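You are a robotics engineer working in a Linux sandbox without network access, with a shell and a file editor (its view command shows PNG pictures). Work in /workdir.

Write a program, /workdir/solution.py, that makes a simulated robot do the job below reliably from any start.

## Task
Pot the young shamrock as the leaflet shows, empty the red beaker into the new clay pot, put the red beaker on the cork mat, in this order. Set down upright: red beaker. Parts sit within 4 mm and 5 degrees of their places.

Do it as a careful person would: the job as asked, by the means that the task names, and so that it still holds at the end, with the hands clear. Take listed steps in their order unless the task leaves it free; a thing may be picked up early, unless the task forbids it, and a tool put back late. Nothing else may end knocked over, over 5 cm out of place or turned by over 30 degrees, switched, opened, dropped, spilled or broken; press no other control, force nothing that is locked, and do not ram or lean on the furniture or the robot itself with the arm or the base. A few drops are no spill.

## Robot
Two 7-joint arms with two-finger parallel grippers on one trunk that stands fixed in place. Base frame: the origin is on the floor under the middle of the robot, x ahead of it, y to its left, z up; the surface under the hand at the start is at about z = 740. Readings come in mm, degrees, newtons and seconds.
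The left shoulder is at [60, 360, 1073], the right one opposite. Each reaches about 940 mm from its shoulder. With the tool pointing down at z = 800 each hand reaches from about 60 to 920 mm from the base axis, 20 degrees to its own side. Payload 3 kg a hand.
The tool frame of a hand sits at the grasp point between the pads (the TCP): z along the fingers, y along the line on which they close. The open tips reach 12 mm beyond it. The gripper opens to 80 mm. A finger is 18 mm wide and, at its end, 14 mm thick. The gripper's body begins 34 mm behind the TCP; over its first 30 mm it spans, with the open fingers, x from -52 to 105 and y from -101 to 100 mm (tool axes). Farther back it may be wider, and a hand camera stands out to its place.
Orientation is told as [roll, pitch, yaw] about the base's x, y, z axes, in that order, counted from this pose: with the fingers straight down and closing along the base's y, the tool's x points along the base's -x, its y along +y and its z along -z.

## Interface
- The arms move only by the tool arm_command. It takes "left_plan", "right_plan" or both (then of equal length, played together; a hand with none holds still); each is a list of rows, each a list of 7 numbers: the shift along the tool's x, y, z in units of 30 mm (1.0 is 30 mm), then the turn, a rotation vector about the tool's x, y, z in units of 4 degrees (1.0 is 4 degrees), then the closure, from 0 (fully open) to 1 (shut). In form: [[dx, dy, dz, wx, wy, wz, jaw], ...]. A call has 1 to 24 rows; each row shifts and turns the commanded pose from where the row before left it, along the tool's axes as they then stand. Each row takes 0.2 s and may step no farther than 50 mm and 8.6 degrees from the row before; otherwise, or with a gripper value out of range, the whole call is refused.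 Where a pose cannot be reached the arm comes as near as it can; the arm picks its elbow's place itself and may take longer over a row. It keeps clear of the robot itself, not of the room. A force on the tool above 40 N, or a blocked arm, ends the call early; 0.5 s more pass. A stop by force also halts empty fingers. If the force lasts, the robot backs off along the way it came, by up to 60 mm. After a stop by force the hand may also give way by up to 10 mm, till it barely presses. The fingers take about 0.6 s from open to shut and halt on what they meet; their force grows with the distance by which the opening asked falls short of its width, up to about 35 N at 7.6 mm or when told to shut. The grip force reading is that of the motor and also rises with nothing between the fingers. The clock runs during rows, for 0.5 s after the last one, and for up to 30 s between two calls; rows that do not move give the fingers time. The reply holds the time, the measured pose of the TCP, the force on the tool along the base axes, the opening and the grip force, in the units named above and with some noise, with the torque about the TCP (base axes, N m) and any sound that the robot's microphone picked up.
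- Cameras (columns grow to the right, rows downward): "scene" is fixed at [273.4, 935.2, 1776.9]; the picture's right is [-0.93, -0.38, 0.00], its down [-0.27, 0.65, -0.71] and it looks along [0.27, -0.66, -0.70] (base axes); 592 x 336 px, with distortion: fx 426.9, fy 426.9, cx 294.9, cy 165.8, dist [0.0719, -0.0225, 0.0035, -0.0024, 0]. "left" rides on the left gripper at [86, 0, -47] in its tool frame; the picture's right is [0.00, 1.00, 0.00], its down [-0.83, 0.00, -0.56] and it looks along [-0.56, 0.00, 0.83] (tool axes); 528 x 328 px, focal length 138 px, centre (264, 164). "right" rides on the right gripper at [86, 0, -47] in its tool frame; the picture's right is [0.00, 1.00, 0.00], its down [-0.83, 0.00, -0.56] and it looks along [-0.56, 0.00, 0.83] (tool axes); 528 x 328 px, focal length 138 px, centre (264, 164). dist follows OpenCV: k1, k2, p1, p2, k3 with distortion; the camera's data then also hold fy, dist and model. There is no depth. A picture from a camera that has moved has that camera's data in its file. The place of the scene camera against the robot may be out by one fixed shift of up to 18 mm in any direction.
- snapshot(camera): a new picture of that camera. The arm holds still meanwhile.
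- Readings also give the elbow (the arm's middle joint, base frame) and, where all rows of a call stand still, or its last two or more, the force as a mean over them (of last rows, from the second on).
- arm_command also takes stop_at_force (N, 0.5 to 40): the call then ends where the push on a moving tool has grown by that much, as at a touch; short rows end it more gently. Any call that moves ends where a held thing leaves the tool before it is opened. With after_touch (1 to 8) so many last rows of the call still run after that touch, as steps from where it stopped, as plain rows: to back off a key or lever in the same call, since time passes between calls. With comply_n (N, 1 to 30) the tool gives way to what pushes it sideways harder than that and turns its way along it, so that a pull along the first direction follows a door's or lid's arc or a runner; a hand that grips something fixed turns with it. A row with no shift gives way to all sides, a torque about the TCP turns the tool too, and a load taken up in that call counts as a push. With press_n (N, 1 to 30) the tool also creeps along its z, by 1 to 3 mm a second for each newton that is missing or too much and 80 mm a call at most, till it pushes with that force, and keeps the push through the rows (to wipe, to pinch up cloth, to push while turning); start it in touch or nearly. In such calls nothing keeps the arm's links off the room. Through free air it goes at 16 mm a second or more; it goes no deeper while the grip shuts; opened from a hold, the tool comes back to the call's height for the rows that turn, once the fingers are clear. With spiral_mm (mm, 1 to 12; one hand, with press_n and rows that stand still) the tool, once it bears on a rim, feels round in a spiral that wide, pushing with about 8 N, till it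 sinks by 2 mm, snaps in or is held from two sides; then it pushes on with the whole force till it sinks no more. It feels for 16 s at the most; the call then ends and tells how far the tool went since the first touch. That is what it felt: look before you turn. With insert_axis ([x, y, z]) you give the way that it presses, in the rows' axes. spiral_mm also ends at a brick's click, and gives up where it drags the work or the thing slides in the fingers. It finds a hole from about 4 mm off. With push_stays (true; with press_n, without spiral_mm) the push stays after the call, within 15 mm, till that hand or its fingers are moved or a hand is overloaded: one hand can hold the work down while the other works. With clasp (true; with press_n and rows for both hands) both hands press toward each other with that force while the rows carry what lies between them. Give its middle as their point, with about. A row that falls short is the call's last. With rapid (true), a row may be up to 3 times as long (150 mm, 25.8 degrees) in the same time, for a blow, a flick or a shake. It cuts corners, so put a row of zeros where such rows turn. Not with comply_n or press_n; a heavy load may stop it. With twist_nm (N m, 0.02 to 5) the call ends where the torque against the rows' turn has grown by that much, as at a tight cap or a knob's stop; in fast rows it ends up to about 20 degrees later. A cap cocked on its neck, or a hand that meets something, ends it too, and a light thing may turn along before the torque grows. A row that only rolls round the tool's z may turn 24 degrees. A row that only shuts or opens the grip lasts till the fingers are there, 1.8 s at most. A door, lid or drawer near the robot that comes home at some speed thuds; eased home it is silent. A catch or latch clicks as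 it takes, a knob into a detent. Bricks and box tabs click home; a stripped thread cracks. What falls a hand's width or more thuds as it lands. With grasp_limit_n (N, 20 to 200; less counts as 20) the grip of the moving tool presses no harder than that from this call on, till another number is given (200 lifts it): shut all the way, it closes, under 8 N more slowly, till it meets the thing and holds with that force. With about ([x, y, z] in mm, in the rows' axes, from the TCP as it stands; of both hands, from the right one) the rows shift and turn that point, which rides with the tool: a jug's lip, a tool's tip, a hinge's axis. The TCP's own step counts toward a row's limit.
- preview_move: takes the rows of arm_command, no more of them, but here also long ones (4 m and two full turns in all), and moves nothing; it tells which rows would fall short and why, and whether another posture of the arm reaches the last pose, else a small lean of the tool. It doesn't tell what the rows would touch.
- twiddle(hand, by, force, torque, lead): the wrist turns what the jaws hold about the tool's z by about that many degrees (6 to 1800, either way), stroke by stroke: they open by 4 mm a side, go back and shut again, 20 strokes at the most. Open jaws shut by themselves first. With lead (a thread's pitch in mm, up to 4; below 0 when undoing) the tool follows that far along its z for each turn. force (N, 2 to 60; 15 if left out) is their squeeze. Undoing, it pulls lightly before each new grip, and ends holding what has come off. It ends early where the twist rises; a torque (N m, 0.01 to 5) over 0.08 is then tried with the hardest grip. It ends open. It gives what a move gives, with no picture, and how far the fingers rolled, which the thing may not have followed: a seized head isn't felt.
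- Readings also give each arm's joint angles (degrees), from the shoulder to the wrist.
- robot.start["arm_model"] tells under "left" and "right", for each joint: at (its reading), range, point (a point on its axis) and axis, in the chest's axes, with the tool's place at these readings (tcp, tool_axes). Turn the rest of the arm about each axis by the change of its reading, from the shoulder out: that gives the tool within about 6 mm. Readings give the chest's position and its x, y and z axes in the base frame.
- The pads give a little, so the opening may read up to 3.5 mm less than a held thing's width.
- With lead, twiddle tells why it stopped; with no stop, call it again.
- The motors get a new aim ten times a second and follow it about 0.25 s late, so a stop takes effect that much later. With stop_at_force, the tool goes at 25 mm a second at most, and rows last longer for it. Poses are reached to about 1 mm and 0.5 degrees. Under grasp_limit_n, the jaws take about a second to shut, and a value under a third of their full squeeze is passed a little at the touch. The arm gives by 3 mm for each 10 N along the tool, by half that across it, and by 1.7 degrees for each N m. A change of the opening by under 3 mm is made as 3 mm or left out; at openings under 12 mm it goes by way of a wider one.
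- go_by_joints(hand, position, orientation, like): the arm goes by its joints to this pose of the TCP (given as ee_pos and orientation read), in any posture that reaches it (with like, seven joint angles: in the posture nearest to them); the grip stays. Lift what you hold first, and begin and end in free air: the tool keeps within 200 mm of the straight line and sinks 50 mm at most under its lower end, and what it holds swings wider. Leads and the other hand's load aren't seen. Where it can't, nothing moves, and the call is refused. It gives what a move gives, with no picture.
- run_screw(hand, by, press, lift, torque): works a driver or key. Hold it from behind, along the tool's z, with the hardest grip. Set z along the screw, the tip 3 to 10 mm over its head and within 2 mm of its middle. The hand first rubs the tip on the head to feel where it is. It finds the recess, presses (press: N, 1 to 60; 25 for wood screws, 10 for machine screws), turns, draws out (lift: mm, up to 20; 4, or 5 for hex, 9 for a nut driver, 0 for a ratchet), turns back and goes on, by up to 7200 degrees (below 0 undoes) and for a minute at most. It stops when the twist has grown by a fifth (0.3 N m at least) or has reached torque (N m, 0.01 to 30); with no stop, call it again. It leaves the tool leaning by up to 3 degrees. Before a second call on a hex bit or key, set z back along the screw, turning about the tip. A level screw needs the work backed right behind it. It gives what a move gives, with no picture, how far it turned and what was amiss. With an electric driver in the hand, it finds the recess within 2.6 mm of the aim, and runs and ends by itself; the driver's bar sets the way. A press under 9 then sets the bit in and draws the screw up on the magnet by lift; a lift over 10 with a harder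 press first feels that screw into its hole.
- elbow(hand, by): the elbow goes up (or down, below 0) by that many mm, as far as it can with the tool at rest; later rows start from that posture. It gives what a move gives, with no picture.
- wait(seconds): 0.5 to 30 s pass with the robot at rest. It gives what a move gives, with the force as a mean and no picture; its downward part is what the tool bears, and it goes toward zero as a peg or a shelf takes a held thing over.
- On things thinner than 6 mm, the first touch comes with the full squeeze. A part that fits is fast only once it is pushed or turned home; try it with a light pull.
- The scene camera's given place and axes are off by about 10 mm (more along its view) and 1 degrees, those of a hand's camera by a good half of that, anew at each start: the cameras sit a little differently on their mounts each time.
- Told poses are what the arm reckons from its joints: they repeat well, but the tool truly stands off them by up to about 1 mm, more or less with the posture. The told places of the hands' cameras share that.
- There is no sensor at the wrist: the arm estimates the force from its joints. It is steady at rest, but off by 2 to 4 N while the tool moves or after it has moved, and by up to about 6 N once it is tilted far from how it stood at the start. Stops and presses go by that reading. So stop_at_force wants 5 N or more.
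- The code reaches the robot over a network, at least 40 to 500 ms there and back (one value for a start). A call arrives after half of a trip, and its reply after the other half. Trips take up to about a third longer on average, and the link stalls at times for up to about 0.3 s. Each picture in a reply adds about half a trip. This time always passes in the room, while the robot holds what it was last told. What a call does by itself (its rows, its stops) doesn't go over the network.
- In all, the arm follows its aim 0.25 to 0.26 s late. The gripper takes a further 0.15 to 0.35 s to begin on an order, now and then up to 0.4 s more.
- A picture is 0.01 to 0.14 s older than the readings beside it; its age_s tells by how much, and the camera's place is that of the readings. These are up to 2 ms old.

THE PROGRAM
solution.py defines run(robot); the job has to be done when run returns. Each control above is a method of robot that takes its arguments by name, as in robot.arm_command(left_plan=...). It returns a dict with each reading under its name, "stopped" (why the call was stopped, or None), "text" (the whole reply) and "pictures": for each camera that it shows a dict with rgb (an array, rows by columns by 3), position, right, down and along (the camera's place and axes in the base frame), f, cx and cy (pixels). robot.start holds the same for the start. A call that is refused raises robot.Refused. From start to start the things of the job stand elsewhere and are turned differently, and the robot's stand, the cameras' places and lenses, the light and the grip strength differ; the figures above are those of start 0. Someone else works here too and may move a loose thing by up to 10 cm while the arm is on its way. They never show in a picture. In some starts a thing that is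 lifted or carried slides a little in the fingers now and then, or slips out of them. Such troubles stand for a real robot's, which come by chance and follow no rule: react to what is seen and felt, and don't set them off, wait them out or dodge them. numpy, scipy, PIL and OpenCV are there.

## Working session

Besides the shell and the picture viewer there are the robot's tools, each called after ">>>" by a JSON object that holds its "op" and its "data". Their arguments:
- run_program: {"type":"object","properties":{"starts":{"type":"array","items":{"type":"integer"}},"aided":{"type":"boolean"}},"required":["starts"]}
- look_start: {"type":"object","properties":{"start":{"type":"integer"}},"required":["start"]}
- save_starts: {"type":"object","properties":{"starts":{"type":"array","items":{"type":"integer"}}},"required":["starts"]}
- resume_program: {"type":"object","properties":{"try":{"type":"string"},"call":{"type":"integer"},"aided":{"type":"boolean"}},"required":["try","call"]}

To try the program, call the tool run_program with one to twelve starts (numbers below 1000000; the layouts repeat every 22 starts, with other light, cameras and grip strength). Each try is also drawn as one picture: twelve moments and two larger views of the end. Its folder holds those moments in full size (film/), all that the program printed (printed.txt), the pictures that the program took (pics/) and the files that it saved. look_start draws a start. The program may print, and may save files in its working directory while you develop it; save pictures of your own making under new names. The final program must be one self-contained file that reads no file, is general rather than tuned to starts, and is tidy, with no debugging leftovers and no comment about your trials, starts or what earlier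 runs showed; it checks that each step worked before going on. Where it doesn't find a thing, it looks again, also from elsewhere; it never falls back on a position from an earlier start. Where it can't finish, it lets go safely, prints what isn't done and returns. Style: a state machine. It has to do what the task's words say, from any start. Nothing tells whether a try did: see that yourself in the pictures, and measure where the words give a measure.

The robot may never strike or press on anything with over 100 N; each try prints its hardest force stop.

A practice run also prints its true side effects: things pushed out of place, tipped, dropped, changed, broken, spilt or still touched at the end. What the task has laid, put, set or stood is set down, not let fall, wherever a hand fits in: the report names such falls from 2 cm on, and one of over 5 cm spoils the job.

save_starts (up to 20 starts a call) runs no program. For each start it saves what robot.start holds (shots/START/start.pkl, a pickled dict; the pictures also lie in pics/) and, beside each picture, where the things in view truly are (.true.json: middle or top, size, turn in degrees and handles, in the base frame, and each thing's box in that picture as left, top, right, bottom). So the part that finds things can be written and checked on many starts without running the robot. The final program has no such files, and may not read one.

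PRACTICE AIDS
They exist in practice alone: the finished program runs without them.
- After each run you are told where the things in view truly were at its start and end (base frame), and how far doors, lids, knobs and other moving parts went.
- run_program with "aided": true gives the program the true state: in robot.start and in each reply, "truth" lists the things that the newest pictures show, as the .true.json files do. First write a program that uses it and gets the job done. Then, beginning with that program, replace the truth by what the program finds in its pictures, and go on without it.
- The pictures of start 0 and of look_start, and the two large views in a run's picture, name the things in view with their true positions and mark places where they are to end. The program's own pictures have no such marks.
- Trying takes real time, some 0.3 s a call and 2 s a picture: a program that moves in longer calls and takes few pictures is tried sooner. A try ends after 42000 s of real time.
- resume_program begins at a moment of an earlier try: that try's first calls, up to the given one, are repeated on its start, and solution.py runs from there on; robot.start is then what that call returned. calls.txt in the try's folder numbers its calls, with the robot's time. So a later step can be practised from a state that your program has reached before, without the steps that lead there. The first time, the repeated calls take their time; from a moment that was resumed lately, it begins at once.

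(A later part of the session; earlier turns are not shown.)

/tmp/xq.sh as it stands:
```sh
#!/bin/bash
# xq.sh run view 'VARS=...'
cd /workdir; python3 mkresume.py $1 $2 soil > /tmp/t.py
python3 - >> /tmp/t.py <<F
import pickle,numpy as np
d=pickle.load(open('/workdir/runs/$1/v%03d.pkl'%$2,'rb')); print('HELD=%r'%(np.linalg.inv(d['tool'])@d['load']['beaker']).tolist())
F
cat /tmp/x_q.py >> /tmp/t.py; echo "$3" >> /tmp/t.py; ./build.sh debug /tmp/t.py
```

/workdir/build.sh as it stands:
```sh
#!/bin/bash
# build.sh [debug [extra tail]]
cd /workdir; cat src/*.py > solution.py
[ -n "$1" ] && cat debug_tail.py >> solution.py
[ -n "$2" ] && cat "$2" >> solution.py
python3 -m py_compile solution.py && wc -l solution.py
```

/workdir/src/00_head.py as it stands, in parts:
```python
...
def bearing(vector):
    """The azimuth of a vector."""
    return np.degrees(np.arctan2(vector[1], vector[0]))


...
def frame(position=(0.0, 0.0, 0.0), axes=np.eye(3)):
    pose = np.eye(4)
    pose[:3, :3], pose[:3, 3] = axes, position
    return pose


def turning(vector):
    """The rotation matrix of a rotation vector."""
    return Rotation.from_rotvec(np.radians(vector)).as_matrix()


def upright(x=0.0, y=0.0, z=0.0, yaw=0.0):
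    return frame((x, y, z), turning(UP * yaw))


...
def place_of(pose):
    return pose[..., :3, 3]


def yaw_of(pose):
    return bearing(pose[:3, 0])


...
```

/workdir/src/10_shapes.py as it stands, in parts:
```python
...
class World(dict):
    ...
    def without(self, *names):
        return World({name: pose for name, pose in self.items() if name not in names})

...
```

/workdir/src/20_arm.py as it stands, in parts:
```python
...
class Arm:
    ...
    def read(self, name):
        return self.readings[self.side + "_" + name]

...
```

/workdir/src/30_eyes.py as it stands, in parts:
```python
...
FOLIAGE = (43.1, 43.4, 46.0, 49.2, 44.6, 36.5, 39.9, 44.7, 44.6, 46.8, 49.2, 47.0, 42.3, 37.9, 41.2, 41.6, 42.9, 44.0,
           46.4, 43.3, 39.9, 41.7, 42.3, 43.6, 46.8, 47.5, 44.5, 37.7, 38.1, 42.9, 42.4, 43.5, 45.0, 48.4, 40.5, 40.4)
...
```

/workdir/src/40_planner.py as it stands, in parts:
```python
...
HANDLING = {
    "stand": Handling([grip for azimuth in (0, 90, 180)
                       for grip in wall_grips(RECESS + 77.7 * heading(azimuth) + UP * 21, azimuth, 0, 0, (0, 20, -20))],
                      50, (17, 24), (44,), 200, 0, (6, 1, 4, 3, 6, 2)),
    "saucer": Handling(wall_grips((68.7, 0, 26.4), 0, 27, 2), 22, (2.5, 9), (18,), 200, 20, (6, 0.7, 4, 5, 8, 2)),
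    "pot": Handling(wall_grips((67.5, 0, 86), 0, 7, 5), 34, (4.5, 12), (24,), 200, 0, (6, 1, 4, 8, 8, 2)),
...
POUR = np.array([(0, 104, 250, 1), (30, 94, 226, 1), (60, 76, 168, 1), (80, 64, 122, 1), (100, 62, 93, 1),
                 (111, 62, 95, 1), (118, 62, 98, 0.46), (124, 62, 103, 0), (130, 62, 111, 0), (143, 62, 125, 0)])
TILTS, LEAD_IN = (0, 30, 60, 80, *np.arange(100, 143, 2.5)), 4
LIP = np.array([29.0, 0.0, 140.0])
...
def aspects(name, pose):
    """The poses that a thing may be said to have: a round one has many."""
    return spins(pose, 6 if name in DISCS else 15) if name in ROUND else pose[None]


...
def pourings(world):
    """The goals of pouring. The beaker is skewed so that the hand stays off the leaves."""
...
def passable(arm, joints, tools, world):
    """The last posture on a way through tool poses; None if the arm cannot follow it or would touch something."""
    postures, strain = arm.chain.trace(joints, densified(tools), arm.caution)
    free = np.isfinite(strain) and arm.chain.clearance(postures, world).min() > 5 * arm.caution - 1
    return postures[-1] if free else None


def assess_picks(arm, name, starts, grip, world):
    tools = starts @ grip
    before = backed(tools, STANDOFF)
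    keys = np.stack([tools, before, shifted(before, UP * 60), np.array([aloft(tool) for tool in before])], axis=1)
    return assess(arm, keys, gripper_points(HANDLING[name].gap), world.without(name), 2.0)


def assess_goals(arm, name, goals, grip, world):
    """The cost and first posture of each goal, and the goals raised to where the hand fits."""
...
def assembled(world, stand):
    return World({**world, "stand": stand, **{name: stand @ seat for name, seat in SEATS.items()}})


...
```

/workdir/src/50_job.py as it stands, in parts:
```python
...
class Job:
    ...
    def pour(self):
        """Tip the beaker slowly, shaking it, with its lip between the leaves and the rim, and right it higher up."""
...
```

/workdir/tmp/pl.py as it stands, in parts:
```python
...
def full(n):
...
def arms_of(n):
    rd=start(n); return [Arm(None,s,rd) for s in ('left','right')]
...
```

```bash
cd /workdir; cat src/20_arm.py
```

```text
# -------------------------------------------------------------------------------------------------------- arms

# Balls that fill the forearm: their offsets from the wrist, sideways and toward the elbow, and their radii.
FOREARM = ((-8, 0, 55), (35, 0, 56), (72, 0, 57), (85, 60, 46), (80, 120, 44), (50, 180, 55), (0, 220, 62), (0, 300, 65))


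class Chain:
    """The kinematics of one arm, for many postures at once."""

    def __init__(self, model, chest, chest_axes):
        axes, origin = np.array(chest_axes, float).T, np.array(chest, float)
        self.at = np.radians(model["at"])
        self.low, self.high = np.radians(model["range"]).T
        self.points = np.array(model["point"]) @ axes.T + origin
        self.axes = unit(np.array(model["axis"]) @ axes.T)
        self.tool = frame(axes @ model["tcp"] + origin, axes @ np.array(model["tool_axes"]).T)
        self.cross = np.array([np.cross(np.eye(3), axis) for axis in self.axes])
        self.shoulder = self.points[0]

    def forward(self, joints):
        """The tool's poses, and a point on each joint's axis with its direction."""
        count = len(joints)
        turned, moved = np.tile(np.eye(3), (count, 1, 1)), np.zeros((count, 3))
        points, axes = np.empty((count, 7, 3)), np.empty((count, 7, 3))
        for j, cross in enumerate(self.cross):
            points[:, j], axes[:, j] = turned @ self.points[j] + moved, turned @ self.axes[j]
            angle = (joints[:, j] - self.at[j])[:, None, None]
            turned = turned @ (np.eye(3) + np.sin(angle) * cross + (1 - np.cos(angle)) * (cross @ cross))
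            moved = points[:, j] - turned @ self.points[j]
        poses = np.tile(np.eye(4), (count, 1, 1))
        poses[:, :3, :3], poses[:, :3, 3] = turned, moved
        return poses @ self.tool, points, axes

    def converge(self, joints, goals, rounds):
        """Postures near the given ones that reach the goals with the elbow up, and whether they do."""
        joints = joints.copy()
        for left in range(rounds, -1, -1):
            poses, points, axes = self.forward(joints)
            twist = Rotation.from_matrix(goals[..., :3, :3] @ np.swapaxes(poses[:, :3, :3], 1, 2)).as_rotvec()
            error = np.hstack([(place_of(goals) - place_of(poses)) / 300, twist])
            size = np.linalg.norm(error, axis=1)
            if not left:
                return joints, size < 0.004
            error *= np.minimum(1.0, 0.4 / np.maximum(size, 1e-9))[:, None]
            effect = np.concatenate([np.cross(axes, place_of(poses)[:, None] - points) / 300, axes], axis=2)
            drift = np.zeros_like(joints)
            drift[:, 2] = -0.2 * joints[:, 2] * (left > 2)
            error -= np.einsum("nj,njk->nk", drift, effect)
            normal = np.swapaxes(effect, 1, 2) @ effect + 1e-3 * np.eye(6)
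            joints += drift + (effect @ np.linalg.solve(normal, error[..., None]))[..., 0]
            joints[:, :6] = np.clip(joints[:, :6], self.low[:6], self.high[:6])

    def strain(self, joints, caution):
        """How awkward postures are; infinite next to a joint's stop, a stretched elbow or a straight wrist."""
        room = np.degrees(np.minimum(joints - self.low, self.high - joints))
        room[:, 3] = np.minimum(room[:, 3], np.degrees(joints[:, 3]) - 32)
        room[:, 5] = np.minimum(room[:, 5], np.degrees(joints[:, 5]) - 8)
        return np.where(room.min(axis=1) > 7 * caution, ((14 / np.maximum(room, 1.0)) ** 2).sum(axis=1), np.inf)

    def solve(self, goals, caution=1.0):
        """The easiest posture for each goal, and its strain."""
        wrists = np.radians([0.0, 100.0, -100.0])
        goals = np.repeat(goals, len(wrists), axis=0)
        reach = place_of(backed(goals, 200)) - self.shoulder
        seeds = np.tile(np.radians([0.0, 20.0, 0.0, 95.0, 0.0, 85.0, 0.0]), (len(goals), 1))
        seeds[:, 0] = np.arctan2(reach[:, 1], reach[:, 0]) * self.axes[0, 2]
        seeds[:, 4] = np.resize(wrists, len(goals))
        poses, _, axes = self.forward(seeds)
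        roll = np.swapaxes(poses[:, :3, :3], 1, 2) @ goals[:, :3, :3]
        sense = np.sum(axes[:, 6] * poses[:, :3, 2], axis=1)
        seeds[:, 6] = sense * np.arctan2(roll[:, 1, 0] - roll[:, 0, 1], roll[:, 0, 0] + roll[:, 1, 1])
        joints, reached = self.converge(seeds, goals, 24)
        joints[:, 6] = (joints[:, 6] - self.low[6]) % (2 * np.pi) + self.low[6]
        strain = np.where(reached, self.strain(joints, caution), np.inf).reshape(-1, len(wrists))
        best = strain.argmin(axis=1)
        each = np.arange(len(best))
        return joints.reshape(-1, len(wrists), 7)[each, best], strain[each, best]

    def clearance(self, joints, world):
        """The gap that wrist and forearm leave in each posture; the forearm joins the wrist from one side."""
        poses, points, axes = self.forward(joints)
        elbow, wrist, aside = points[:, 3], points[:, 5], axes[:, 5]
        back = axes[:, 4] * np.sign(np.sum(axes[:, 4] * (elbow - wrist), axis=1, keepdims=True))
        balls = [(place_of(backed(poses, depth)), radius) for depth, radius in ((150, 48), (207, 56), (245, 50))]
        balls += [(wrist + out * aside + up * back, radius) for out, up, radius in FOREARM]
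        centres, radii = zip(*balls, (elbow, 65))
        return (world.distance(np.stack(centres, axis=1), 90.0) - radii).min(axis=1)

    def trace(self, joints, poses, caution):
        """The postures on a way through these poses, and the worst strain on it."""
        postures, joints = [], joints[None]
        for pose in poses:
            joints, reached = self.converge(joints, pose, 7)
            if not reached[0]:
                return None, np.inf
            postures.append(joints[0])
        postures = np.array(postures)
        return postures, self.strain(postures, caution).max()


class Arm:
    """One arm with its gripper. Both arms share one dict that holds the newest readings."""

    def __init__(self, robot, side, readings):
        self.robot, self.side, self.readings = robot, side, readings
        self.chain = Chain(readings["arm_model"][side], readings["chest position"], readings["chest axes"])
        self.outward = np.sign(self.chain.shoulder[1])
        self.closure, self.slipped = 0.0, False

    def read(self, name):
        return self.readings[self.side + "_" + name]

    @property
    def pose(self):
        axes = Rotation.from_euler("xyz", self.read("orientation"), degrees=True).as_matrix() @ POINTING_DOWN
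        return frame(self.read("ee_pos"), axes)

    @property
    def joints(self):
        return np.radians(self.read("joint angles"))

    @property
    def opening(self):
        return self.read("opening")

    @property
    def caution(self):
        """The share of its margins that a plan keeps: with a thing already in hand, a tighter way will do."""
        return 0.3 if self.closure == 1 else 1.0

    def command(self, rows, **options):
        self.readings.update(self.robot.arm_command(**{self.side + "_plan": rows}, **options))
        self.slipped |= "left the tool" in str(self.readings["stopped"])

    def follow(self, poses, step=30.0, turn=6.0, linger=1e-3, shake=0.0, **options):
        """Move through the poses, easing in and out. True if the tool got there.

        A row goes at most a step and a turn, and each leg lingers for at least so many rows. The tool may shake to
        and fro along its x on the way.
        """
        track = [self.pose] + list(poses)
        efforts = [max(*np.divide(apart(a, b), (step, turn)), linger) for a, b in zip(track, track[1:])]
        marks = np.concatenate([[0.0], np.cumsum(efforts)])
        calls = int(np.ceil(marks[-1] / 22))
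        count = int(np.ceil(marks[-1] / calls + 1.6))
        pace = np.minimum(1.0, np.minimum(np.arange(1, count + 1), np.arange(count, 0, -1)) / 2.5)
        for call in range(calls):
            rows, last = [], self.pose
            for row, mark in enumerate((call + np.cumsum(pace) / pace.sum()) * marks[-1] / calls, 1):
                leg = min(np.searchsorted(marks, mark), len(efforts)) - 1
                pose = blend(track[leg], track[leg + 1], (mark - marks[leg]) / efforts[leg])
                pose = pose @ frame((shake * (-1) ** row * (row < count), 0.0, 0.0))
                shift = last[:3, :3].T @ (place_of(pose) - place_of(last))
                rows.append([*(shift / 30).tolist(), *(turn_between(last, pose) / 4).tolist(), self.closure])
                last = pose
            self.command(rows, **options)
            distance, angle = apart(self.pose, last)
            if self.readings["stopped"] or distance > 5 or angle > 3:
                return False
        return True

    def swing(self, pose, joints):
        """Go by the joints to a pose, in the posture nearest to the given one. True if the tool got there."""
        angles = Rotation.from_matrix(pose[:3, :3] @ POINTING_DOWN).as_euler("xyz", degrees=True)
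        try:
            self.readings.update(self.robot.go_by_joints(hand=self.side, position=place_of(pose).tolist(),
                                                         orientation=angles.tolist(),
                                                         like=np.degrees(joints).tolist()))
        except self.robot.Refused:
            return False
        distance, angle = apart(self.pose, pose)
        return distance < 8 and angle < 4

    def set_jaws(self, opening, **options):
        self.closure = float(np.clip(1 - opening / 80, 0.0, 1.0))
        self.command([[0.0] * 6 + [self.closure]], **options)
        self.slipped = False
```

```bash
cd /workdir; cat /tmp/cr2.py; ls runs/09* runs/089*; grep POURED runs/089*/log.txt runs/09*/log.txt | cut -c1-260; cat debug_tail.py | head -120
```

```text
# cr2.py name halfwidth run:view ... crops round a thing; negative view counts from the end
exec(open('/workdir/show.py').read().split("if __name__")[0])
ims=[]; w=int(sys.argv[2]); n=ALIAS[sys.argv[1][:4]] if sys.argv[1]!='pot' else 'pot'; S=int(__import__('os').environ.get('S',330))
for a in sys.argv[3:]:
    run,i=a.split(':'); i=int(i)
    if i<0: i=int(sorted(glob.glob('/workdir/runs/%s/v*.pkl'%run))[i][-7:-4])
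    v=vload(run+'/../'+glob.glob('/workdir/runs/'+run)[0].split('/')[-1] if 0 else run,i); c=np.clip(v.project(place_of(v.world[n])[None]+UP*80)[0],w,(528-w,328-w)).astype(int)
    ims.append(cv2.resize(np.clip((v.rgb/255)**.65*255,0,255).astype(np.uint8)[c[1]-w:c[1]+w,c[0]-w:c[0]+w][::-1,::-1],(S,S),interpolation=cv2.INTER_CUBIC))
save('/workdir/tmp/a.png',sheet(ims,min(4,len(ims))))
runs/089_start15:
calls.txt
film
film.png
log.txt
pics
printed.txt
solution.py
v001.pkl
v002.pkl

runs/090_start8:
calls.txt
film
film.png
log.txt
pics
printed.txt
solution.py
v001.pkl
v002.pkl

runs/091_start8:
calls.txt
film
film.png
log.txt
pics
printed.txt
solution.py
v001.pkl
v002.pkl
runs/089_start15/log.txt:541.4 #11 POURED a True (120, -60, 60) az -84 push 7.8 100:0,0 111:0,0 121:1,0 132:1,0 142:1,0 95:7,-4 0:7,-4
runs/090_start8/log.txt:447.0 #11 POURED a True (135, -60, 60) az 30 push 2.2 100:0,0 111:0,0 121:1,1 132:2,1 143:2,1 102:2,0 0:2,0
runs/091_start8/log.txt:451.2 #12 POURED b True (135, -60, 60) az 30 push 3.0 100:0,0 109:0,0 117:1,1 125:2,1 134:2,1 142:3,2 101:3,2 0:3,2


import pickle as _pk, traceback as _tb, time as _time
_NAMES={'wooden pot stand':'stand','yellow name label':'label','glazed saucer':'saucer','new clay pot':'pot','drainage disc':'drainage disc','coir disc':'coir disc','young shamrock':'shamrock','red beaker':'beaker','cork mat':'mat','little label block':'block','leaflet':'leaflet'}
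class _Spy:
    def __init__(s,r):
        s.r=r; s.start=r.start; s.Refused=r.Refused; s.T={}; s.U={}; s.t=0; s.job=None; s.f=open('log.txt','w'); s.n=0; s.views=0; s.take(r.start,'start',{})
    def log(s,*a): print('%5.1f #%d'%(s.t,s.n),*a,file=s.f,flush=True)
    def take(s,rep,what,kw):
        s.t=rep.get('time_s',s.t); j=s.job
        if rep.get('stopped'): s.log('   STOP',what,str(rep['stopped'])[:90])
        txt=rep.get('text','')
        for line in txt.split('\n'):
            if any(w in line.lower() for w in ('sound','heard','short','spiral','felt')): s.log('   TEXT',line[:5],line[line.find('can:')+4:][:110] if 'can:' in line else line[:160],np.round(rep.get(j.arm.side+'_joint angles',0)) if j and j.arm else '')
        for t in rep.get('truth') or []:
            k=_NAMES.get(t['name'])
            if 'tuft' in t['name']: s.U[t['name'][:3]]=t
            if not k or 'centre' not in t: continue
            o=s.T.get(k); s.T[k]=t
            if o and j and not (j.name==k and j.arm and j.arm.closure==1):
                d=np.subtract(t['centre'],o['centre'])
                if np.linalg.norm(d[:2])>2.5: s.log('   MOVED',k,o['centre'],d,'yaw',t['yaw']-o['yaw'],'tilt',t['tilt'],what,'tcp',np.round(place_of(j.arm.pose)-o['centre']) if j.arm else '', '->',np.round(np.subtract(rep.get(j.arm.side+'_ee_pos',(0,0,0)),o['centre'])) if j.arm else '')
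    def __getattr__(s,n):
        f=getattr(s.r,n)
        def g(**k):
            s.n+=1
            try: rep=f(**k)
            except s.Refused as e: s.log('   REFUSED',n,str(e)[:150]); raise
            s.take(rep,n,k); return rep
        return g
    def err(s,k,P):
        t=s.T.get(k)
        if not t or P is None: return '?'
        h={'shamrock':23,'leaflet':0}.get(k,SHAPES[k].height/2); d=apply(P,UP[None]*h)[0]-t['centre']
        per={'stand':360,'mat':90,'label':360,'shamrock':360}.get(k)
        return 'e(%.1f,%.1f,%.1f'%tuple(d)+(' y%.0f'%((yaw_of(P)-t['yaw']+per/2)%per-per/2) if per else '')+(' t%.0f/%d'%(tilt_of(P),t['tilt']) if t['tilt'] or tilt_of(P)>.5 else '')+')'
    def miss(s,k):
        if k not in s.T or 'stand' not in s.T: return ''
        b=s.T['mat' if k=='beaker' else 'stand']; t=s.T[k]; P=upright(*b['centre'][:2],740,b['yaw'])@SEATS.get(k,np.eye(4))
        return 'TRUEMISS (%.1f,%.1f) z%d tilt%d'%(*((t['centre']-place_of(P))@P[:3,:3])[:2],t['foot_top_z'][0],t['tilt'])
def run(robot):
    S=_Spy(robot); job=S.job=Job(S); G=globals(); last={}
    def wrapf(n):
        f=G[n]
        def g(*a,**k):
            r=f(*a,**k); last[n]=r; return r
        G[n]=g
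    for n in ('fit','fit_foliage','search','measure','fit_holes'): wrapf(n)
    def F(k,w='measure'):
        r=last.get('fit',{}).get(k) if w=='fit' else last.get(w); return 's%.2f/%d %s'%(r.support,r.count,S.err(k,r.pose)) if r else ''
    def wrap(n,after):
        f=getattr(job,n)
        def g(*a,**k):
            t0=_time.process_time(); r=f(*a,**k); m=after(r,*a)
            if m is not None: S.log(n,m,'(%.0fs cpu)'%(_time.process_time()-t0) if n=='choose' else '')
            return r
        g.__name__=n; setattr(job,n,g)
    def looked(v,arm):
        S.views+=1
        if SAVE: _pk.dump(dict(rgb=v.rgb.astype(np.uint8),told=v.told,f=v.focal,c=v.centre,tool=v.tool,opening=v.opening,joints=arm.joints,load=dict(v.load),mount=v.camera.mount,white=v.camera.white,side=arm.side,world=dict(job.world),truth=dict(S.T)),open('v%03d.pkl'%S.views,'wb'))
    wrap('look',looked)
    nm=lambda r:getattr(r,'__name__',r)
    wrap('survey',lambda r:' '.join(k[:4]+S.err(k,p) for k,p in job.world.items() if k!='leaflet')+' mounts %s'%[np.round(place_of(c.mount),1).tolist() for c in job.cameras.values()])
    wrap('choose',lambda r:r and '== %s: %s %s grip%d cost%.0f %s'%(job.todo[0],job.name,job.arm.side,[np.allclose(g.tool,job.transfer.grip) for g in HANDLING[job.name].grips].index(True),job.transfer.cost,'' if job.asides is None else 'ASIDE %s'%np.round(place_of(job.asides[0,0]))))
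    for n in ('approach','carry','divert','pour','recover'): wrap(n,lambda r:'-> '+nm(r) if nm(r) in('recover','divert','choose') else None)
    def slid():
        t=S.T.get(job.name); n=inverse(job.transfer.grip); h={'shamrock':23}.get(job.name,SHAPES[job.name].height/2)
        return np.round(apply(inverse(job.arm.pose),np.array([t['centre']]))[0]-apply(n,UP[None]*h)[0],1) if t else ''
    wrap('grasp',lambda r:'open %.1f -> %s intool %s'%(job.arm.opening,nm(r),slid()))
    wrap('set_down',lambda r:'-> %s goal z%.0f %s'%(nm(r),job.delivery.goal[0,2,3],S.miss(job.name)))
    wrap('judge',lambda r:job.name and '%s %s todo %d %s'%(job.name,S.miss(job.name),len(job.todo),job.flaws or ''))
    wrap('confirm',lambda r,k,v:'v%d %s %s %s'%(S.views,k,r,F(k))) 
    wrap('weigh_up',lambda r,v:'v%d %s o%.1f prior%s %s'%(S.views,r,v.opening,S.err(job.name,v.load[job.name]),F(job.name)))
    wrap('examine',lambda r,k,*a:'v%d %s %s '%(S.views,k,bool(r))+('%.2f %s'%(last['fit_foliage'].support,S.err(k,last['fit_foliage'].pose)) if k=='shamrock' and 'fit_foliage' in last else F(k)))
    wrap('find',lambda r,k,*a:None if r and job.ground is None else 'v%d %s %s %.2f %s'%(S.views,k,r,last['search'][1],F(k,'fit_holes' if k[0]=='d' else 'fit')))
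    wrap('seek',lambda r,k:'v%d %s %s %s'%(S.views,k,bool(r),S.err(k,job.world.get(k))))
    wrap('watch',lambda r,v:'v%d doubted %s'%(S.views,job.doubted) if job.doubted else None)
    wrap('travel',lambda r,*a:None if r else 'FAILED')
    pour=job.pour
    def poured():
        G_=pourings(job.world); k_=np.abs(G_-job.delivery.goal)[:,:,:2].sum(axis=(1,2,3)).argmin(); R=apply(job.delivery.goal[-1],ring(29,140)); az=bearing(R[R[:,2].argmin()]-place_of(job.world['pot'])); S.log('POUR',POURS[k_],'az %.0f plant-rel %.0f'%(az,(az-S.T['shamrock']['yaw'])%360),S.err('pot',job.world['pot']),S.err('beaker',job.arm.pose@job.held),S.miss('shamrock')); return pour()
    job.pour=poured
    rel=job.release
    def release():
        k=job.name
        if not job.holding() or not job.delivery: return rel()
        cen=lambda:np.array(S.T[k]['centre'],float)
        g=place_of(job.delivery.goal[0])+UP*{'shamrock':23}.get(k,SHAPES[k].height/2); a=cen(); t=S.T[k]['tilt']; o=job.arm.opening; P=job.arm.pose; rel(); b=cen()
        y=unit((job.delivery.goal[0] if k in DISCS else P)[:3,1]*(1,1,0))*(-1 if k in DISCS else 1); ax=np.column_stack([np.cross(UP,y),y,UP])
        S.log('REL',k[:4],'g%d'%[np.allclose(x.tool,job.transfer.grip) for x in HANDLING[k].grips].index(True),'o%.1f t%d'%(o,t),*np.round((a-g)@ax,1),'>',*np.round((b-g)@ax,1))
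    job.release=release
    HOOK(job,S)
    try: job.run()
    except Exception: S.log(_tb.format_exc()); print(_tb.format_exc()[-300:])
    if not job.todo and AFTER:
        pot=place_of(job.world['pot'])
        for d in ((0,0,290),(-110,-90,250),(-110,90,250)): job.look_from(pot+d,pot+UP*40)
        job.park(job.arm)
    S.log('END todo',job.todo,job.flaws,' '.join(k[:4]+' '+S.miss(k)[9:] for k in list(SEATS)+['beaker']))
SAVE=AFTER=True
def HOOK(job,S): pass
```

```bash
cd /workdir; S=380 python3 /tmp/cr2.py pot 75 089_start15:1 090_start8:1 091_start8:1
```

```text
(no output)
```

View /workdir/tmp/a.png

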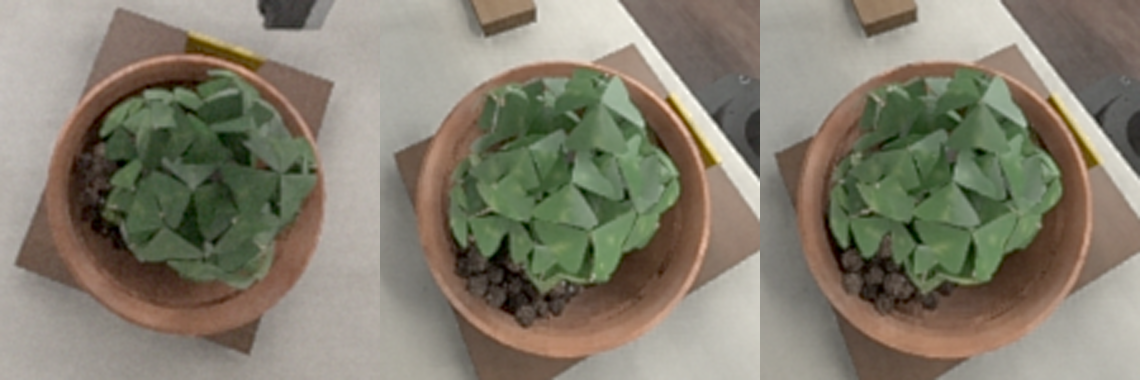

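```bash
cd /workdir; cat /tmp/pl.py; cat /tmp/pl1.py; cat show.py | head -40; cat ed.py
```

```text
import glob,sys,time,os; sys.path.insert(0,'/workdir')
for m in sorted(glob.glob('/workdir/src/*.py')): exec(open(m).read())
from tools import *
KEY={'drain':'drainage disc','coir':'coir disc','plant':'shamrock'}
def layout(n):
    W=World()
    for k,t in truth(n).items():
        if k in NAMES:
            k=KEY.get(NAMES[k],NAMES[k]); P=upright(t['centre'][0],t['centre'][1],t['foot_top_z'][0],t['yaw'])
            W[k]=P@frame((0,-96.5,0)) if k=='leaflet' else P
    W['block']=shifted(W['label'],-7*UP)
    return W
import pickle
for f in surveys():
    n=int(f.split('start')[1].split('/')[0])%22
EXTRA={}
if os.path.exists('/workdir/tmp/extra.pkl'): EXTRA=pickle.load(open('/workdir/tmp/extra.pkl','rb'))
else:
    for f in surveys():
        n=int(f.split('start')[1].split('/')[0])%22; T=true_of(pickle.load(open(f,'rb')))
        EXTRA[n]={k:T[k] for k in ('mat','leaflet') if k in T}
    pickle.dump(EXTRA,open('/workdir/tmp/extra.pkl','wb'))
def full(n):
    W=layout(n)
    for k,t in EXTRA.get(n,{}).items():
        P=upright(t['centre'][0],t['centre'][1],740,t['yaw']); W[k]=P@frame((0,-96.5,0)) if k=='leaflet' else P
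    W.setdefault('leaflet',upright(max(925,max(p[0,3]+SHAPES[k].radius*.8 for k,p in W.items() if abs(p[1,3])<250)+20),0,740,-90))
    if 'mat' not in W:
        for y in range(-380,-600,-10):
            if W.distance(np.array([[620,y,750.]]),200,table=False)[0]>90: break
        W['mat']=upright(620,y,740,0)
    return W
def arms_of(n):
    rd=start(n); return [Arm(None,s,rd) for s in ('left','right')]
def ground_of(W): return cv2.convexHull(np.vstack([apply(p,SHAPES[k].skin) for k,p in W.items()])[:,:2].astype(np.float32))
exec(open('/tmp/pl.py').read())
for n in map(int,sys.argv[1:]):
    W=full(n); arms=arms_of(n); G=ground_of(W); s='%d '%n; t0=time.time()
    if not workable(arms,W,W['stand']):
        T=plan_stand(arms,W,G)
        if T: g=T.goals[0,0]; s+='STAND %s %.0fmm %.0fdeg '%(T.arm.side[0],*apart(g,W['stand'])); W['stand']=g
        else: s+='STAND NONE '
        s+='(%.0fs) '%(time.time()-t0)
    todo=list(SEATS)+['soil','beaker']
    for i,name in enumerate(todo):
        t0=time.time(); thing='beaker' if name=='soil' else name
        goal=W['stand']@SEATS[name] if name in SEATS else shifted(W['mat'],UP*5.6)
        goals=pourings(W) if name=='soil' else seatings(name,goal)
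        s+=name[:4]+':'
        for _ in range(6):
            T=plan_step(arms,thing,goals,W,G,[k for k in todo[i:][::-1] if k not in('soil','label')])
            if not T: s+='NONE'; break
            gi=[k for k,g in enumerate(HANDLING[T.name].grips) if np.allclose(g.tool,T.grip)]
            s+='%s%d=%.0f'%(T.arm.side[0],gi[0],T.cost)
            if T.goals is goals:
                if name=='soil':
                    c,q,_=assess_goals(T.arm,'beaker',goals,T.grip,W); c+=posture_change(q,T.joints)
                    k=next(k for k in np.argsort(c) if deliver(T.arm,T.joints,'beaker',T.start,goals[k],T.grip,W)); s+=str(POURS[k]).replace(' ','')
                break
            W[T.name]=T.goals[0,0]; s+='[%s>%d,%d]'%(T.name[:2],*place_of(W[T.name])[:2])
        s+=' '+('(%.0fs) '%(time.time()-t0) if time.time()-t0>8 else '')
        if name!='soil': W[name]=goal
    print(s,flush=True)
# show.py run  v1:name[,name] v2:... -> tmp/a.png
import sys,glob,pickle; sys.path.insert(0,'/workdir')
for m in sorted(glob.glob('/workdir/src/*.py')): exec(open(m).read())
from tools import up,save,sheet
def vload(run,i):
    d=pickle.load(open(sorted(glob.glob('/workdir/runs/%s*/v%03d.pkl'%(run,int(i))),key=len)[0],'rb')); c=Camera(); c.mount=d['mount']; c.white=d['white']
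    T=d['told']; v=View(dict(rgb=d['rgb'],position=T[:3,3],right=T[:3,0],down=T[:3,1],along=T[:3,2],f=d['f'],cx=d['c'][0]+.5,cy=d['c'][1]+.5),c,d['tool'],d['opening'],World(d['load']))
    v.world=World(d['world']); v.world.update(v.load); v.truth=d['truth']; v.side=d['side']; return v
def overlay(v,W,names,k=2,crop=None):
    im=up(np.clip((v.rgb/255)**.75*255,0,255).astype(np.uint8),k).copy(); allu=[]
    for n in names:
        X,u,N=v.outline(n,W[n],W if n not in v.load else v.load); s,ok=v.edges(n,u,N,1.5); allu.append(v.project(apply(W[n],SHAPES[n].skin)))
        for p,o,t in zip(u,ok,s): cv2.circle(im,tuple(np.rint((p+.5)*k-.5).astype(int).tolist()),0 if k<3 else 1,(0,255,0) if o and abs(t)<.9 else (255,0,255),-1)
    if crop and allu:
        c=np.clip(np.median(allu[0],axis=0),crop,(528-crop,328-crop)).astype(int); im=im[(c[1]-crop)*k:(c[1]+crop)*k,(c[0]-crop)*k:(c[0]+crop)*k]
    return np.ascontiguousarray(im[::-1,::-1])
ALIAS={k[:4]:k for k in SHAPES}
if __name__=='__main__':
    ims=[]; k=1; crop=None; cols=3
    for a in sys.argv[1:]:
        if a.startswith('k='): k=int(a[2:])
        elif a.startswith('crop='): crop=int(a[5:])
        elif a.startswith('cols='): cols=int(a[5:])
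        elif '_' in a: run=a
        else:
            i,_,n=a.partition(':'); v=vload(run,i); ims.append(overlay(v,v.world,[ALIAS[x] for x in n.split(',') if x],k,crop))
    save('/workdir/tmp/a.png',sheet(ims,min(cols,len(ims))))
def sub(f,*pairs):
    p='/workdir/'+f; s=open(p).read()
    for a,b in zip(pairs[::2],pairs[1::2]):
        assert s.count(a)==1,(s.count(a),a[:80]); s=s.replace(a,b)
    open(p,'w').write(s)
def method(f,name,new):
    import re
    p='/workdir/'+f; s=open(p).read()
    m=list(re.finditer(r'^( *)def %s\(.*?(?=^\1(?:def |@|# |class |[A-Z_]+ = )|^\S|\Z)'%name,s,re.S|re.M)); assert len(m)==1,(name,len(m))
    old=m[0].group(0); tail=old[len(old.rstrip('\n')):]
    open(p,'w').write(s[:m[0].start()]+(new.strip('\n')+tail if new else '')+s[m[0].end():])
```

```bash
cd /workdir; cat > /tmp/pw.py <<'E'
exec(open('/tmp/pl.py').read())
print(list(zip(range(0,360,10),np.round(FOLIAGE).astype(int).tolist())))
SW=(120,100,80,60)
POURS=list(product(range(0,360,15),(90,-90,60,-60),SW))
POUR_COSTS=np.array([(np.interp(e,range(0,360,10),FOLIAGE)-min(FOLIAGE))/3 for e,_,s in POURS])
grip=HANDLING['beaker'].grips[0].tool
rng=np.random.default_rng(0)
for n in range(22):
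    W=full(n); arms=arms_of(n); D=assembled(W,W['stand']); D['shamrock']=D['shamrock']@upright(yaw=rng.uniform(0,360)); G=pourings(D); s='%2d pot %s '%(n,np.round(place_of(D['pot'])[:2]))
    for a in arms:
        a.closure=1.0
        pk=assess_picks(a,'beaker',aspects('beaker',W['beaker']),grip,D)[0]
        c,q,_=assess_goals(a,'beaker',G,grip,D); c=c.reshape(-1,len(SW))
        s+=' | %s pick %4.1f '%(a.side[0],pk.min())+' '.join('%d:%2d/%4.1f'%(w,np.isfinite(c[:,k]).sum(),c[:,k].min()) for k,w in enumerate(SW))
    print(s,flush=True)
E
timeout 550 python3 /tmp/pw.py
```

```text
[(0, 43), (10, 43), (20, 46), (30, 49), (40, 45), (50, 36), (60, 40), (70, 45), (80, 45), (90, 47), (100, 49), (110, 47), (120, 42), (130, 38), (140, 41), (150, 42), (160, 43), (170, 44), (180, 46), (190, 43), (200, 40), (210, 42), (220, 42), (230, 44), (240, 47), (250, 48), (260, 44), (270, 38), (280, 38), (290, 43), (300, 42), (310, 44), (320, 45), (330, 48), (340, 40), (350, 40)]
 0 pot [814. -67.]  | l pick  inf 120: 0/ inf 100: 1/20.6 80: 1/ 7.3 60: 5/ 6.0 | r pick  1.9 120: 3/ 6.5 100: 3/ 8.5 80: 4/ 4.6 60: 6/ 4.1
 1 pot [831. -57.]  | l pick  inf 120: 0/ inf 100: 1/20.8 80: 1/ 8.2 60: 5/ 6.1 | r pick  1.8 120: 1/ 8.9 100: 2/10.1 80: 3/ 3.4 60: 4/ 3.4
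 2 pot [785.  48.]  | l pick  inf 120: 3/12.7 100: 4/ 4.4 80: 7/ 4.4 60: 9/ 4.4 | r pick  1.7 120: 1/ 7.5 100: 1/ 7.8 80: 3/ 6.2 60: 5/ 6.2
 3 pot [757.  20.]  | l pick  inf 120: 4/ 6.9 100: 4/ 5.3 80: 5/ 5.0 60: 9/ 4.4 | r pick  1.7 120: 3/ 4.6 100: 4/ 4.4 80: 5/ 5.1 60: 7/ 4.3
 4 pot [691.  49.]  | l pick  inf 120: 5/ 3.9 100: 5/ 4.5 80: 9/ 4.8 60:16/ 4.3 | r pick  1.8 120: 5/ 4.8 100: 5/ 4.6 80: 5/ 4.1 60:10/ 4.1
 5 pot [841. -78.]  | l pick  inf 120: 0/ inf 100: 0/ inf 80: 0/ inf 60: 4/ 7.2 | r pick  1.9 120: 1/14.0 100: 4/17.5 80: 4/ 4.5 60: 5/ 4.5
 6 pot [ 774. -144.]  | l pick  inf 120: 0/ inf 100: 0/ inf 80: 1/ 6.1 60: 3/ 5.0 | r pick  1.7 120: 4/ 4.9 100: 4/ 4.6 80: 5/ 4.8 60:10/ 4.4
 7 pot [806.  19.]  | l pick  inf 120: 1/ 6.8 100: 2/ 8.8 80: 3/ 3.3 60: 5/ 3.3 | r pick  1.6 120: 1/13.6 100: 1/13.6 80: 2/ 7.9 60: 6/ 5.7
 8 pot [660. -74.]  | l pick  inf 120: 4/ 3.5 100: 5/ 3.1 80: 5/ 4.0 60:11/ 4.0 | r pick  1.7 120: 9/ 5.0 100: 8/ 4.4 80:12/ 3.6 60:19/ 3.1
 9 pot [609.  25.]  | l pick  inf 120: 6/ 4.5 100:11/ 4.1 80:14/ 3.6 60:18/ 3.6 | r pick  1.7 120: 5/ 5.5 100: 6/ 4.6 80: 9/ 3.1 60:17/ 3.0
10 pot [816. -96.]  | l pick  1.7 120: 0/ inf 100: 0/ inf 80: 1/ 7.6 60: 4/ 7.6 | r pick  1.6 120: 3/ 6.2 100: 4/ 6.2 80: 4/ 3.9 60: 7/ 3.9
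11 pot [832. -61.]  | l pick  inf 120: 0/ inf 100: 0/ inf 80: 1/21.2 60: 3/ 5.5 | r pick  1.7 120: 1/ 9.8 100: 2/14.7 80: 3/ 4.3 60: 6/ 4.3
12 pot [716.  33.]  | l pick  inf 120: 3/ 4.9 100: 5/ 4.4 80: 7/ 4.4 60:11/ 4.4 | r pick  1.7 120: 5/ 6.0 100: 5/ 4.0 80: 5/ 4.0 60: 9/ 4.0
13 pot [ 821. -169.]  | l pick  inf 120: 0/ inf 100: 0/ inf 80: 0/ inf 60: 1/ 5.6 | r pick  1.9 120: 3/ 5.8 100: 4/ 6.7 80: 5/ 6.5 60: 8/ 5.0
14 pot [782. -46.]  | l pick  inf 120: 2/10.7 100: 2/10.0 80: 5/ 4.0 60: 6/ 3.5 | r pick  1.7 120: 5/ 5.0 100: 4/ 4.5 80: 5/ 5.7 60: 8/ 4.5
15 pot [827. -87.]  | l pick  inf 120: 0/ inf 100: 0/ inf 80: 1/ 8.3 60: 4/ 4.6 | r pick  1.7 120: 1/ 7.5 100: 2/11.0 80: 3/ 5.5 60: 6/ 5.1
16 pot [ 804. -124.]  | l pick  inf 120: 0/ inf 100: 0/ inf 80: 0/ inf 60: 3/ 6.6 | r pick  1.9 120: 3/ 8.4 100: 4/ 4.7 80: 5/ 4.1 60: 8/ 4.1
17 pot [785. -23.]  | l pick  1.6 120: 3/ 7.8 100: 3/ 5.8 80: 5/ 4.3 60: 6/ 4.3 | r pick  1.6 120: 4/ 6.2 100: 3/ 5.1 80: 5/ 5.2 60: 7/ 4.6
18 pot [ 826. -258.]  | l pick  1.7 120: 0/ inf 100: 0/ inf 80: 0/ inf 60: 0/ inf | r pick  1.6 120: 4/ 4.3 100: 4/ 4.3 80: 5/ 3.2 60: 8/ 3.2
19 pot [767.  46.]  | l pick  5.2 120: 4/ 6.5 100: 5/ 6.1 80: 5/ 4.7 60:10/ 4.7 | r pick  1.7 120: 2/12.9 100: 3/ 7.4 80: 7/ 4.5 60: 7/ 4.5
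20 pot [755.  17.]  | l pick  4.0 120: 3/ 3.8 100: 4/ 3.1 80: 6/ 4.2 60: 8/ 4.2 | r pick  1.7 120: 4/ 7.1 100: 4/ 7.1 80: 5/ 4.6 60: 7/ 3.7
21 pot [780. -71.]  | l pick  inf 120: 0/ inf 100: 2/ 8.7 80: 2/ 5.4 60: 6/ 4.4 | r pick  1.7 120: 3/ 5.9 100: 4/ 5.5 80: 6/ 4.8 60:10/ 4.1
```

```bash
cd /workdir; /tmp/xq.sh 087_start8 72 'VARS=dict(d=dict(w=(111,127),sweep=120,linger=6))'
```

```text
1732 solution.py
```

>>> {"op": "resume_program", "data": {"try": "087_start8", "call": 222, "aided": true}}

```text
start 8: the program ran to its end; ended at 412 s after 3 calls; force stops 0; side effects: rp beaker tipped; rp beaker is still touched; picture: runs/092_start8/film.png
truly, at the start (base frame, mm): wooden pot stand middle [644.0, -73.0, 750.0], turned -92.0 degrees; yellow name label middle [609.0, -264.0, 769.0], turned -98.0 degrees; glazed saucer middle [855.0, 298.0, 753.0], turned -52.0 degrees; new clay pot middle [633.0, 181.0, 783.0], turned 176.0 degrees; drainage disc middle [805.0, 76.0, 746.0], turned 131.0 degrees; coir disc middle [857.0, -25.0, 747.0], turned -115.0 degrees; young shamrock middle [901.0, -130.0, 763.0], turned -116.0 degrees; red beaker middle [705.0, -257.0, 810.0], turned -72.0 degrees; cork mat top [732.0, -480.0, 745.0], turned -73.0 degrees; little label block middle [609.0, -264.0, 750.0], turned -98.0 degrees
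truly, at the end (base frame, mm): wooden pot stand middle [644.0, -73.0, 750.0], turned -92.0 degrees; yellow name label middle [557.0, -71.0, 769.0], turned -92.0 degrees; glazed saucer middle [659.0, -74.0, 759.0], turned -110.0 degrees; new clay pot middle [660.0, -73.0, 795.0], turned 174.0 degrees; coir disc middle [663.0, -75.0, 777.0], turned 164.0 degrees; young shamrock middle [663.0, -75.0, 807.0], turned -105.0 degrees; red beaker middle [418.0, -480.0, 1118.0], turned 78.0 degrees; cork mat top [732.0, -480.0, 745.0], turned -73.0 degrees
truly, parts that move: second young leaf tuft turns from -45 (shut) to 60 (open) degrees: -0.7 at the start, -0.7 to -0.7 on the way, -0.7 at the end; first young leaf tuft turns from -45 (shut) to 60 (open) degrees: 0.7 at the start, 0.7 to 0.7 on the way, 0.7 at the end; third young leaf tuft turns from -45 (shut) to 60 (open) degrees: 0.5 at the start, 0.5 to 0.5 on the way, 0.5 at the end; fifth young leaf tuft turns from -45 (shut) to 60 (open) degrees: -0.3 at the start, -0.3 to -0.3 on the way, -0.3 at the end; fourth young leaf tuft turns from -45 (shut) to 60 (open) degrees: -0.7 at the start, -0.7 to -0.7 on the way, -0.7 at the end
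soil: not done
beaker: not done
```

```bash
cd /workdir; cat runs/092_start8/log.txt | cut -c1-300; cat runs/092_start8/calls.txt | tail -5 | cut -c1-200; cat runs/092_start8/printed.txt
```

```text
404.8 #1 POURED d NO PLAN
411.8 #3 END todo ['soil', 'beaker'] [] sauc (0.5,-1.0) z746 tilt0 pot (-0.6,-0.0) z752 tilt0 drai (0.3,3.0) z759 tilt0 coir (1.3,3.1) z771 tilt0 sham (1.3,3.1) z784 tilt0 labe (1.0,0.5) z747 tilt0 beak (-91.8,-300.3) z1076 tilt86
221 400.9 s snapshot
222 404.8 s arm_command
223 404.8 s snapshot
224 408.1 s arm_command
225 411.8 s go_by_joints
soil: not done
beaker: not done
```

```bash
cd /workdir; cat > /tmp/pw.py <<'E'
exec(open('/tmp/pl.py').read())
SW=(120,100,80,60)
POURS=list(product(range(0,360,15),(90,-90,60,-60),SW))
POUR_COSTS=np.array([(np.interp(e,range(0,360,10),FOLIAGE)-min(FOLIAGE))/3 for e,_,s in POURS])
grip=HANDLING['beaker'].grips[0].tool
rng=np.random.default_rng(0)
for n in map(int,sys.argv[1:]):
    W=full(n); arms=arms_of(n); D=assembled(W,W['stand']); D['shamrock']=D['shamrock']@upright(yaw=rng.uniform(0,360)); G=pourings(D); s='%2d pot %s '%(n,np.round(place_of(D['pot'])[:2]))
    for a in arms[1:]:
        a.closure=1.0
        c,q,_=assess_goals(a,'beaker',G,grip,D)
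        for w in SW:
            s+='\n   %d:'%w
            for k in np.argsort(c):
                if np.isfinite(c[k]) and POURS[k][2]==w:
                    ok=passable(a,q[k],G[k]@grip,D.without('beaker')) is not None
                    s+=' %d/%d(h%d)%.0f%s'%(POURS[k][0],POURS[k][1],bearing((G[k,-1]@grip)[:3,2]),c[k],'' if ok else 'X')
    print(s,flush=True)
E
timeout 550 python3 /tmp/pw.py 8 0 7 11 13
```

```text
 8 pot [660. -74.] 
   120: 135/-60(h-11)4 210/-90(h87)4X 210/-60(h63)5X 195/-90(h72)5X 225/-90(h102)5X 240/-60(h93)10X 180/-60(h33)10X
   100: 135/-60(h-11)4 195/-90(h72)5X 120/-60(h-26)5 210/-90(h87)5X 240/60(h-58)12X 195/-60(h48)18X 285/90(h-38)19X 255/-60(h108)25X
   80: 135/-60(h-11)4 120/-60(h-26)5 195/-90(h72)5X 120/-90(h-2)5 255/-60(h108)6 240/60(h-58)6 105/-60(h-41)6 105/-90(h-17)7 255/60(h-43)7 180/-90(h57)7X 240/-60(h93)7
   60: 270/90(h-53)3 270/60(h-28)4 135/-60(h-11)4 120/-60(h-26)5 225/-90(h102)5 225/-60(h78)5 120/-90(h-2)5 75/-60(h-71)6 255/60(h-43)6 240/-60(h93)6 90/-60(h-56)6 90/-90(h-32)6 255/-60(h108)6 105/-90(h-17)6 105/-60(h-41)6 240/60(h-58)8 285/90(h-38)18
 0 pot [814. -67.] 
   120: 330/-60(h33)11X
   100: 300/-60(h3)15 330/-90(h57)18X 300/-90(h27)18X
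   80: 285/-60(h-11)4 330/-90(h57)7X 270/-60(h-26)13X 300/-60(h3)15 345/-60(h48)24X
   60: 270/-60(h-26)3 285/-60(h-11)4 270/-90(h-2)5 255/-90(h-17)6 255/-60(h-41)7 300/-60(h3)15
 7 pot [806.  19.] 
   120: 30/-60(h36)12X
   100: 0/-60(h6)14X 165/60(h19)37X
   80: 345/-60(h-8)4 30/-90(h61)8X 0/-60(h6)14
   60: 345/-60(h-8)4 330/-60(h-23)8 330/-90(h1)8 0/-60(h6)14
11 pot [832. -61.] 
   120: 30/-60(h32)12X
   100: 0/-60(h2)14 165/60(h14)18X 30/-90(h56)36X 0/-90(h26)43X
   80: 345/-60(h-12)4 30/-90(h56)8X 0/-60(h2)14 0/-90(h26)43X
   60: 345/-60(h-12)4 330/-60(h-27)7 330/-90(h-3)8 0/-60(h2)14 315/-60(h-42)28X
13 pot [ 821. -169.] 
   120: 120/-60(h47)8X 90/-60(h17)9X 105/-90(h57)14X 210/60(h-14)15X
   100: 60/-60(h-12)5 105/-90(h57)7X 90/-60(h17)9X
   80: 45/-60(h-27)4 60/-60(h-12)5 105/-90(h57)7X 120/-60(h47)11X
   60: 45/-60(h-27)4 60/-60(h-12)5 15/-60(h-57)6X 30/-90(h-17)7 30/-60(h-42)7 90/-90(h42)8X 270/60(h45)10X
```

```bash
cd /workdir; cat > /tmp/pw.py <<'E'
exec(open('/tmp/pl.py').read())
SW=(120,100,80)
SD=[(90,60),(90,45),(90,30),(75,30)]
POURS=list(product(range(0,360,15),[(s*a,s*b) for a,b in SD for s in (1,-1)],SW))
POUR_COSTS=np.array([(np.interp(e,range(0,360,10),FOLIAGE)-min(FOLIAGE))/3 for e,_,s in POURS])
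def pourings(world):
    stages = np.column_stack([np.interp(TILTS, POUR[:, 0], column) for column in POUR.T])
    stages[:,3]=np.interp(TILTS,(111,127),(1,0))
    swings = {(side, sweep): np.array([
        upright(yaw=np.sign(side[0]) * sweep * share) @ upright(-radius, 0, height, -13 * np.sign(side[0]))
        @ frame(axes=turning((0, tilt, 0))) @ upright(*-LIP*0, 0)@frame(-LIP)@upright(yaw=side[1]+(side[0]-side[1])*share) for tilt, radius, height, share in stages])
        for side, sweep in {pour[1:] for pour in POURS}}
    return np.array([upright(*place_of(world["pot"]), yaw_of(world["shamrock"]) + end + 180) @ swings[side, sweep]
                     for end, side, sweep in POURS])
grip=HANDLING['beaker'].grips[0].tool
rng=np.random.default_rng(0)
for n in map(int,sys.argv[1:]):
    W=full(n); arms=arms_of(n); D=assembled(W,W['stand']); D['shamrock']=D['shamrock']@upright(yaw=rng.uniform(0,360)); G=pourings(D); s='%2d pot %s '%(n,np.round(place_of(D['pot'])[:2]))
    for a in arms[1:]:
        a.closure=1.0
        c,q,_=assess_goals(a,'beaker',G,grip,D)
        for w in SW:
            s+='\n   %d:'%w
            for k in np.argsort(c):
                if c[k]<12 and POURS[k][2]==w:
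                    ok=passable(a,q[k],G[k]@grip,D.without('beaker')) is not None
                    if ok: s+=' %d/%d>%d(h%d)%.0f'%(POURS[k][0],*POURS[k][1],bearing((G[k,-1]@grip)[:3,2]),c[k])
    print(s[:900],flush=True)
E
timeout 550 python3 /tmp/pw.py 8 0 7 11 13 19
```

```text
 8 pot [660. -74.] 
   120: 150/-90>-45(h-10)5
   100: 270/-90>-45(h109)3 135/-90>-60(h-11)4 135/-90>-45(h-25)4 225/90>45(h-60)5 150/-90>-45(h-10)5 255/-90>-60(h108)7 255/-90>-45(h94)7 240/90>60(h-58)7 240/90>45(h-45)7
   80: 270/-90>-45(h109)3 135/-90>-60(h-11)4 135/-90>-45(h-25)4 120/-90>-60(h-26)5 225/90>45(h-60)5 150/-90>-45(h-10)5 120/-90>-45(h-40)5 255/-90>-45(h94)6 255/-90>-60(h108)6 240/90>45(h-45)6 255/90>45(h-30)6 255/90>60(h-43)6 240/90>60(h-58)6 240/-90>-60(h93)6 240/-90>-45(h79)6 105/-90>-60(h-41)7 105/-90>-45(h-55)7
 0 pot [814. -67.] 
   120:
   100:
   80: 285/-90>-60(h-11)4
 7 pot [806.  19.] 
   120:
   100:
   80: 345/-90>-60(h-8)4
11 pot [832. -61.] 
   120:
   100:
   80: 345/-90>-60(h-12)4
13 pot [ 821. -169.] 
   120:
   100: 60/-90>-60(h-12)5 60/-90>-45(h-25)7
   80: 45/-90>-60(h-27)4 60/-90>-60(h-12)5 60/-90>-45(h-25)7
19 pot [767.  46.] 
   120:
   100:
   80: 315/-90>-60(h-2)6
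```

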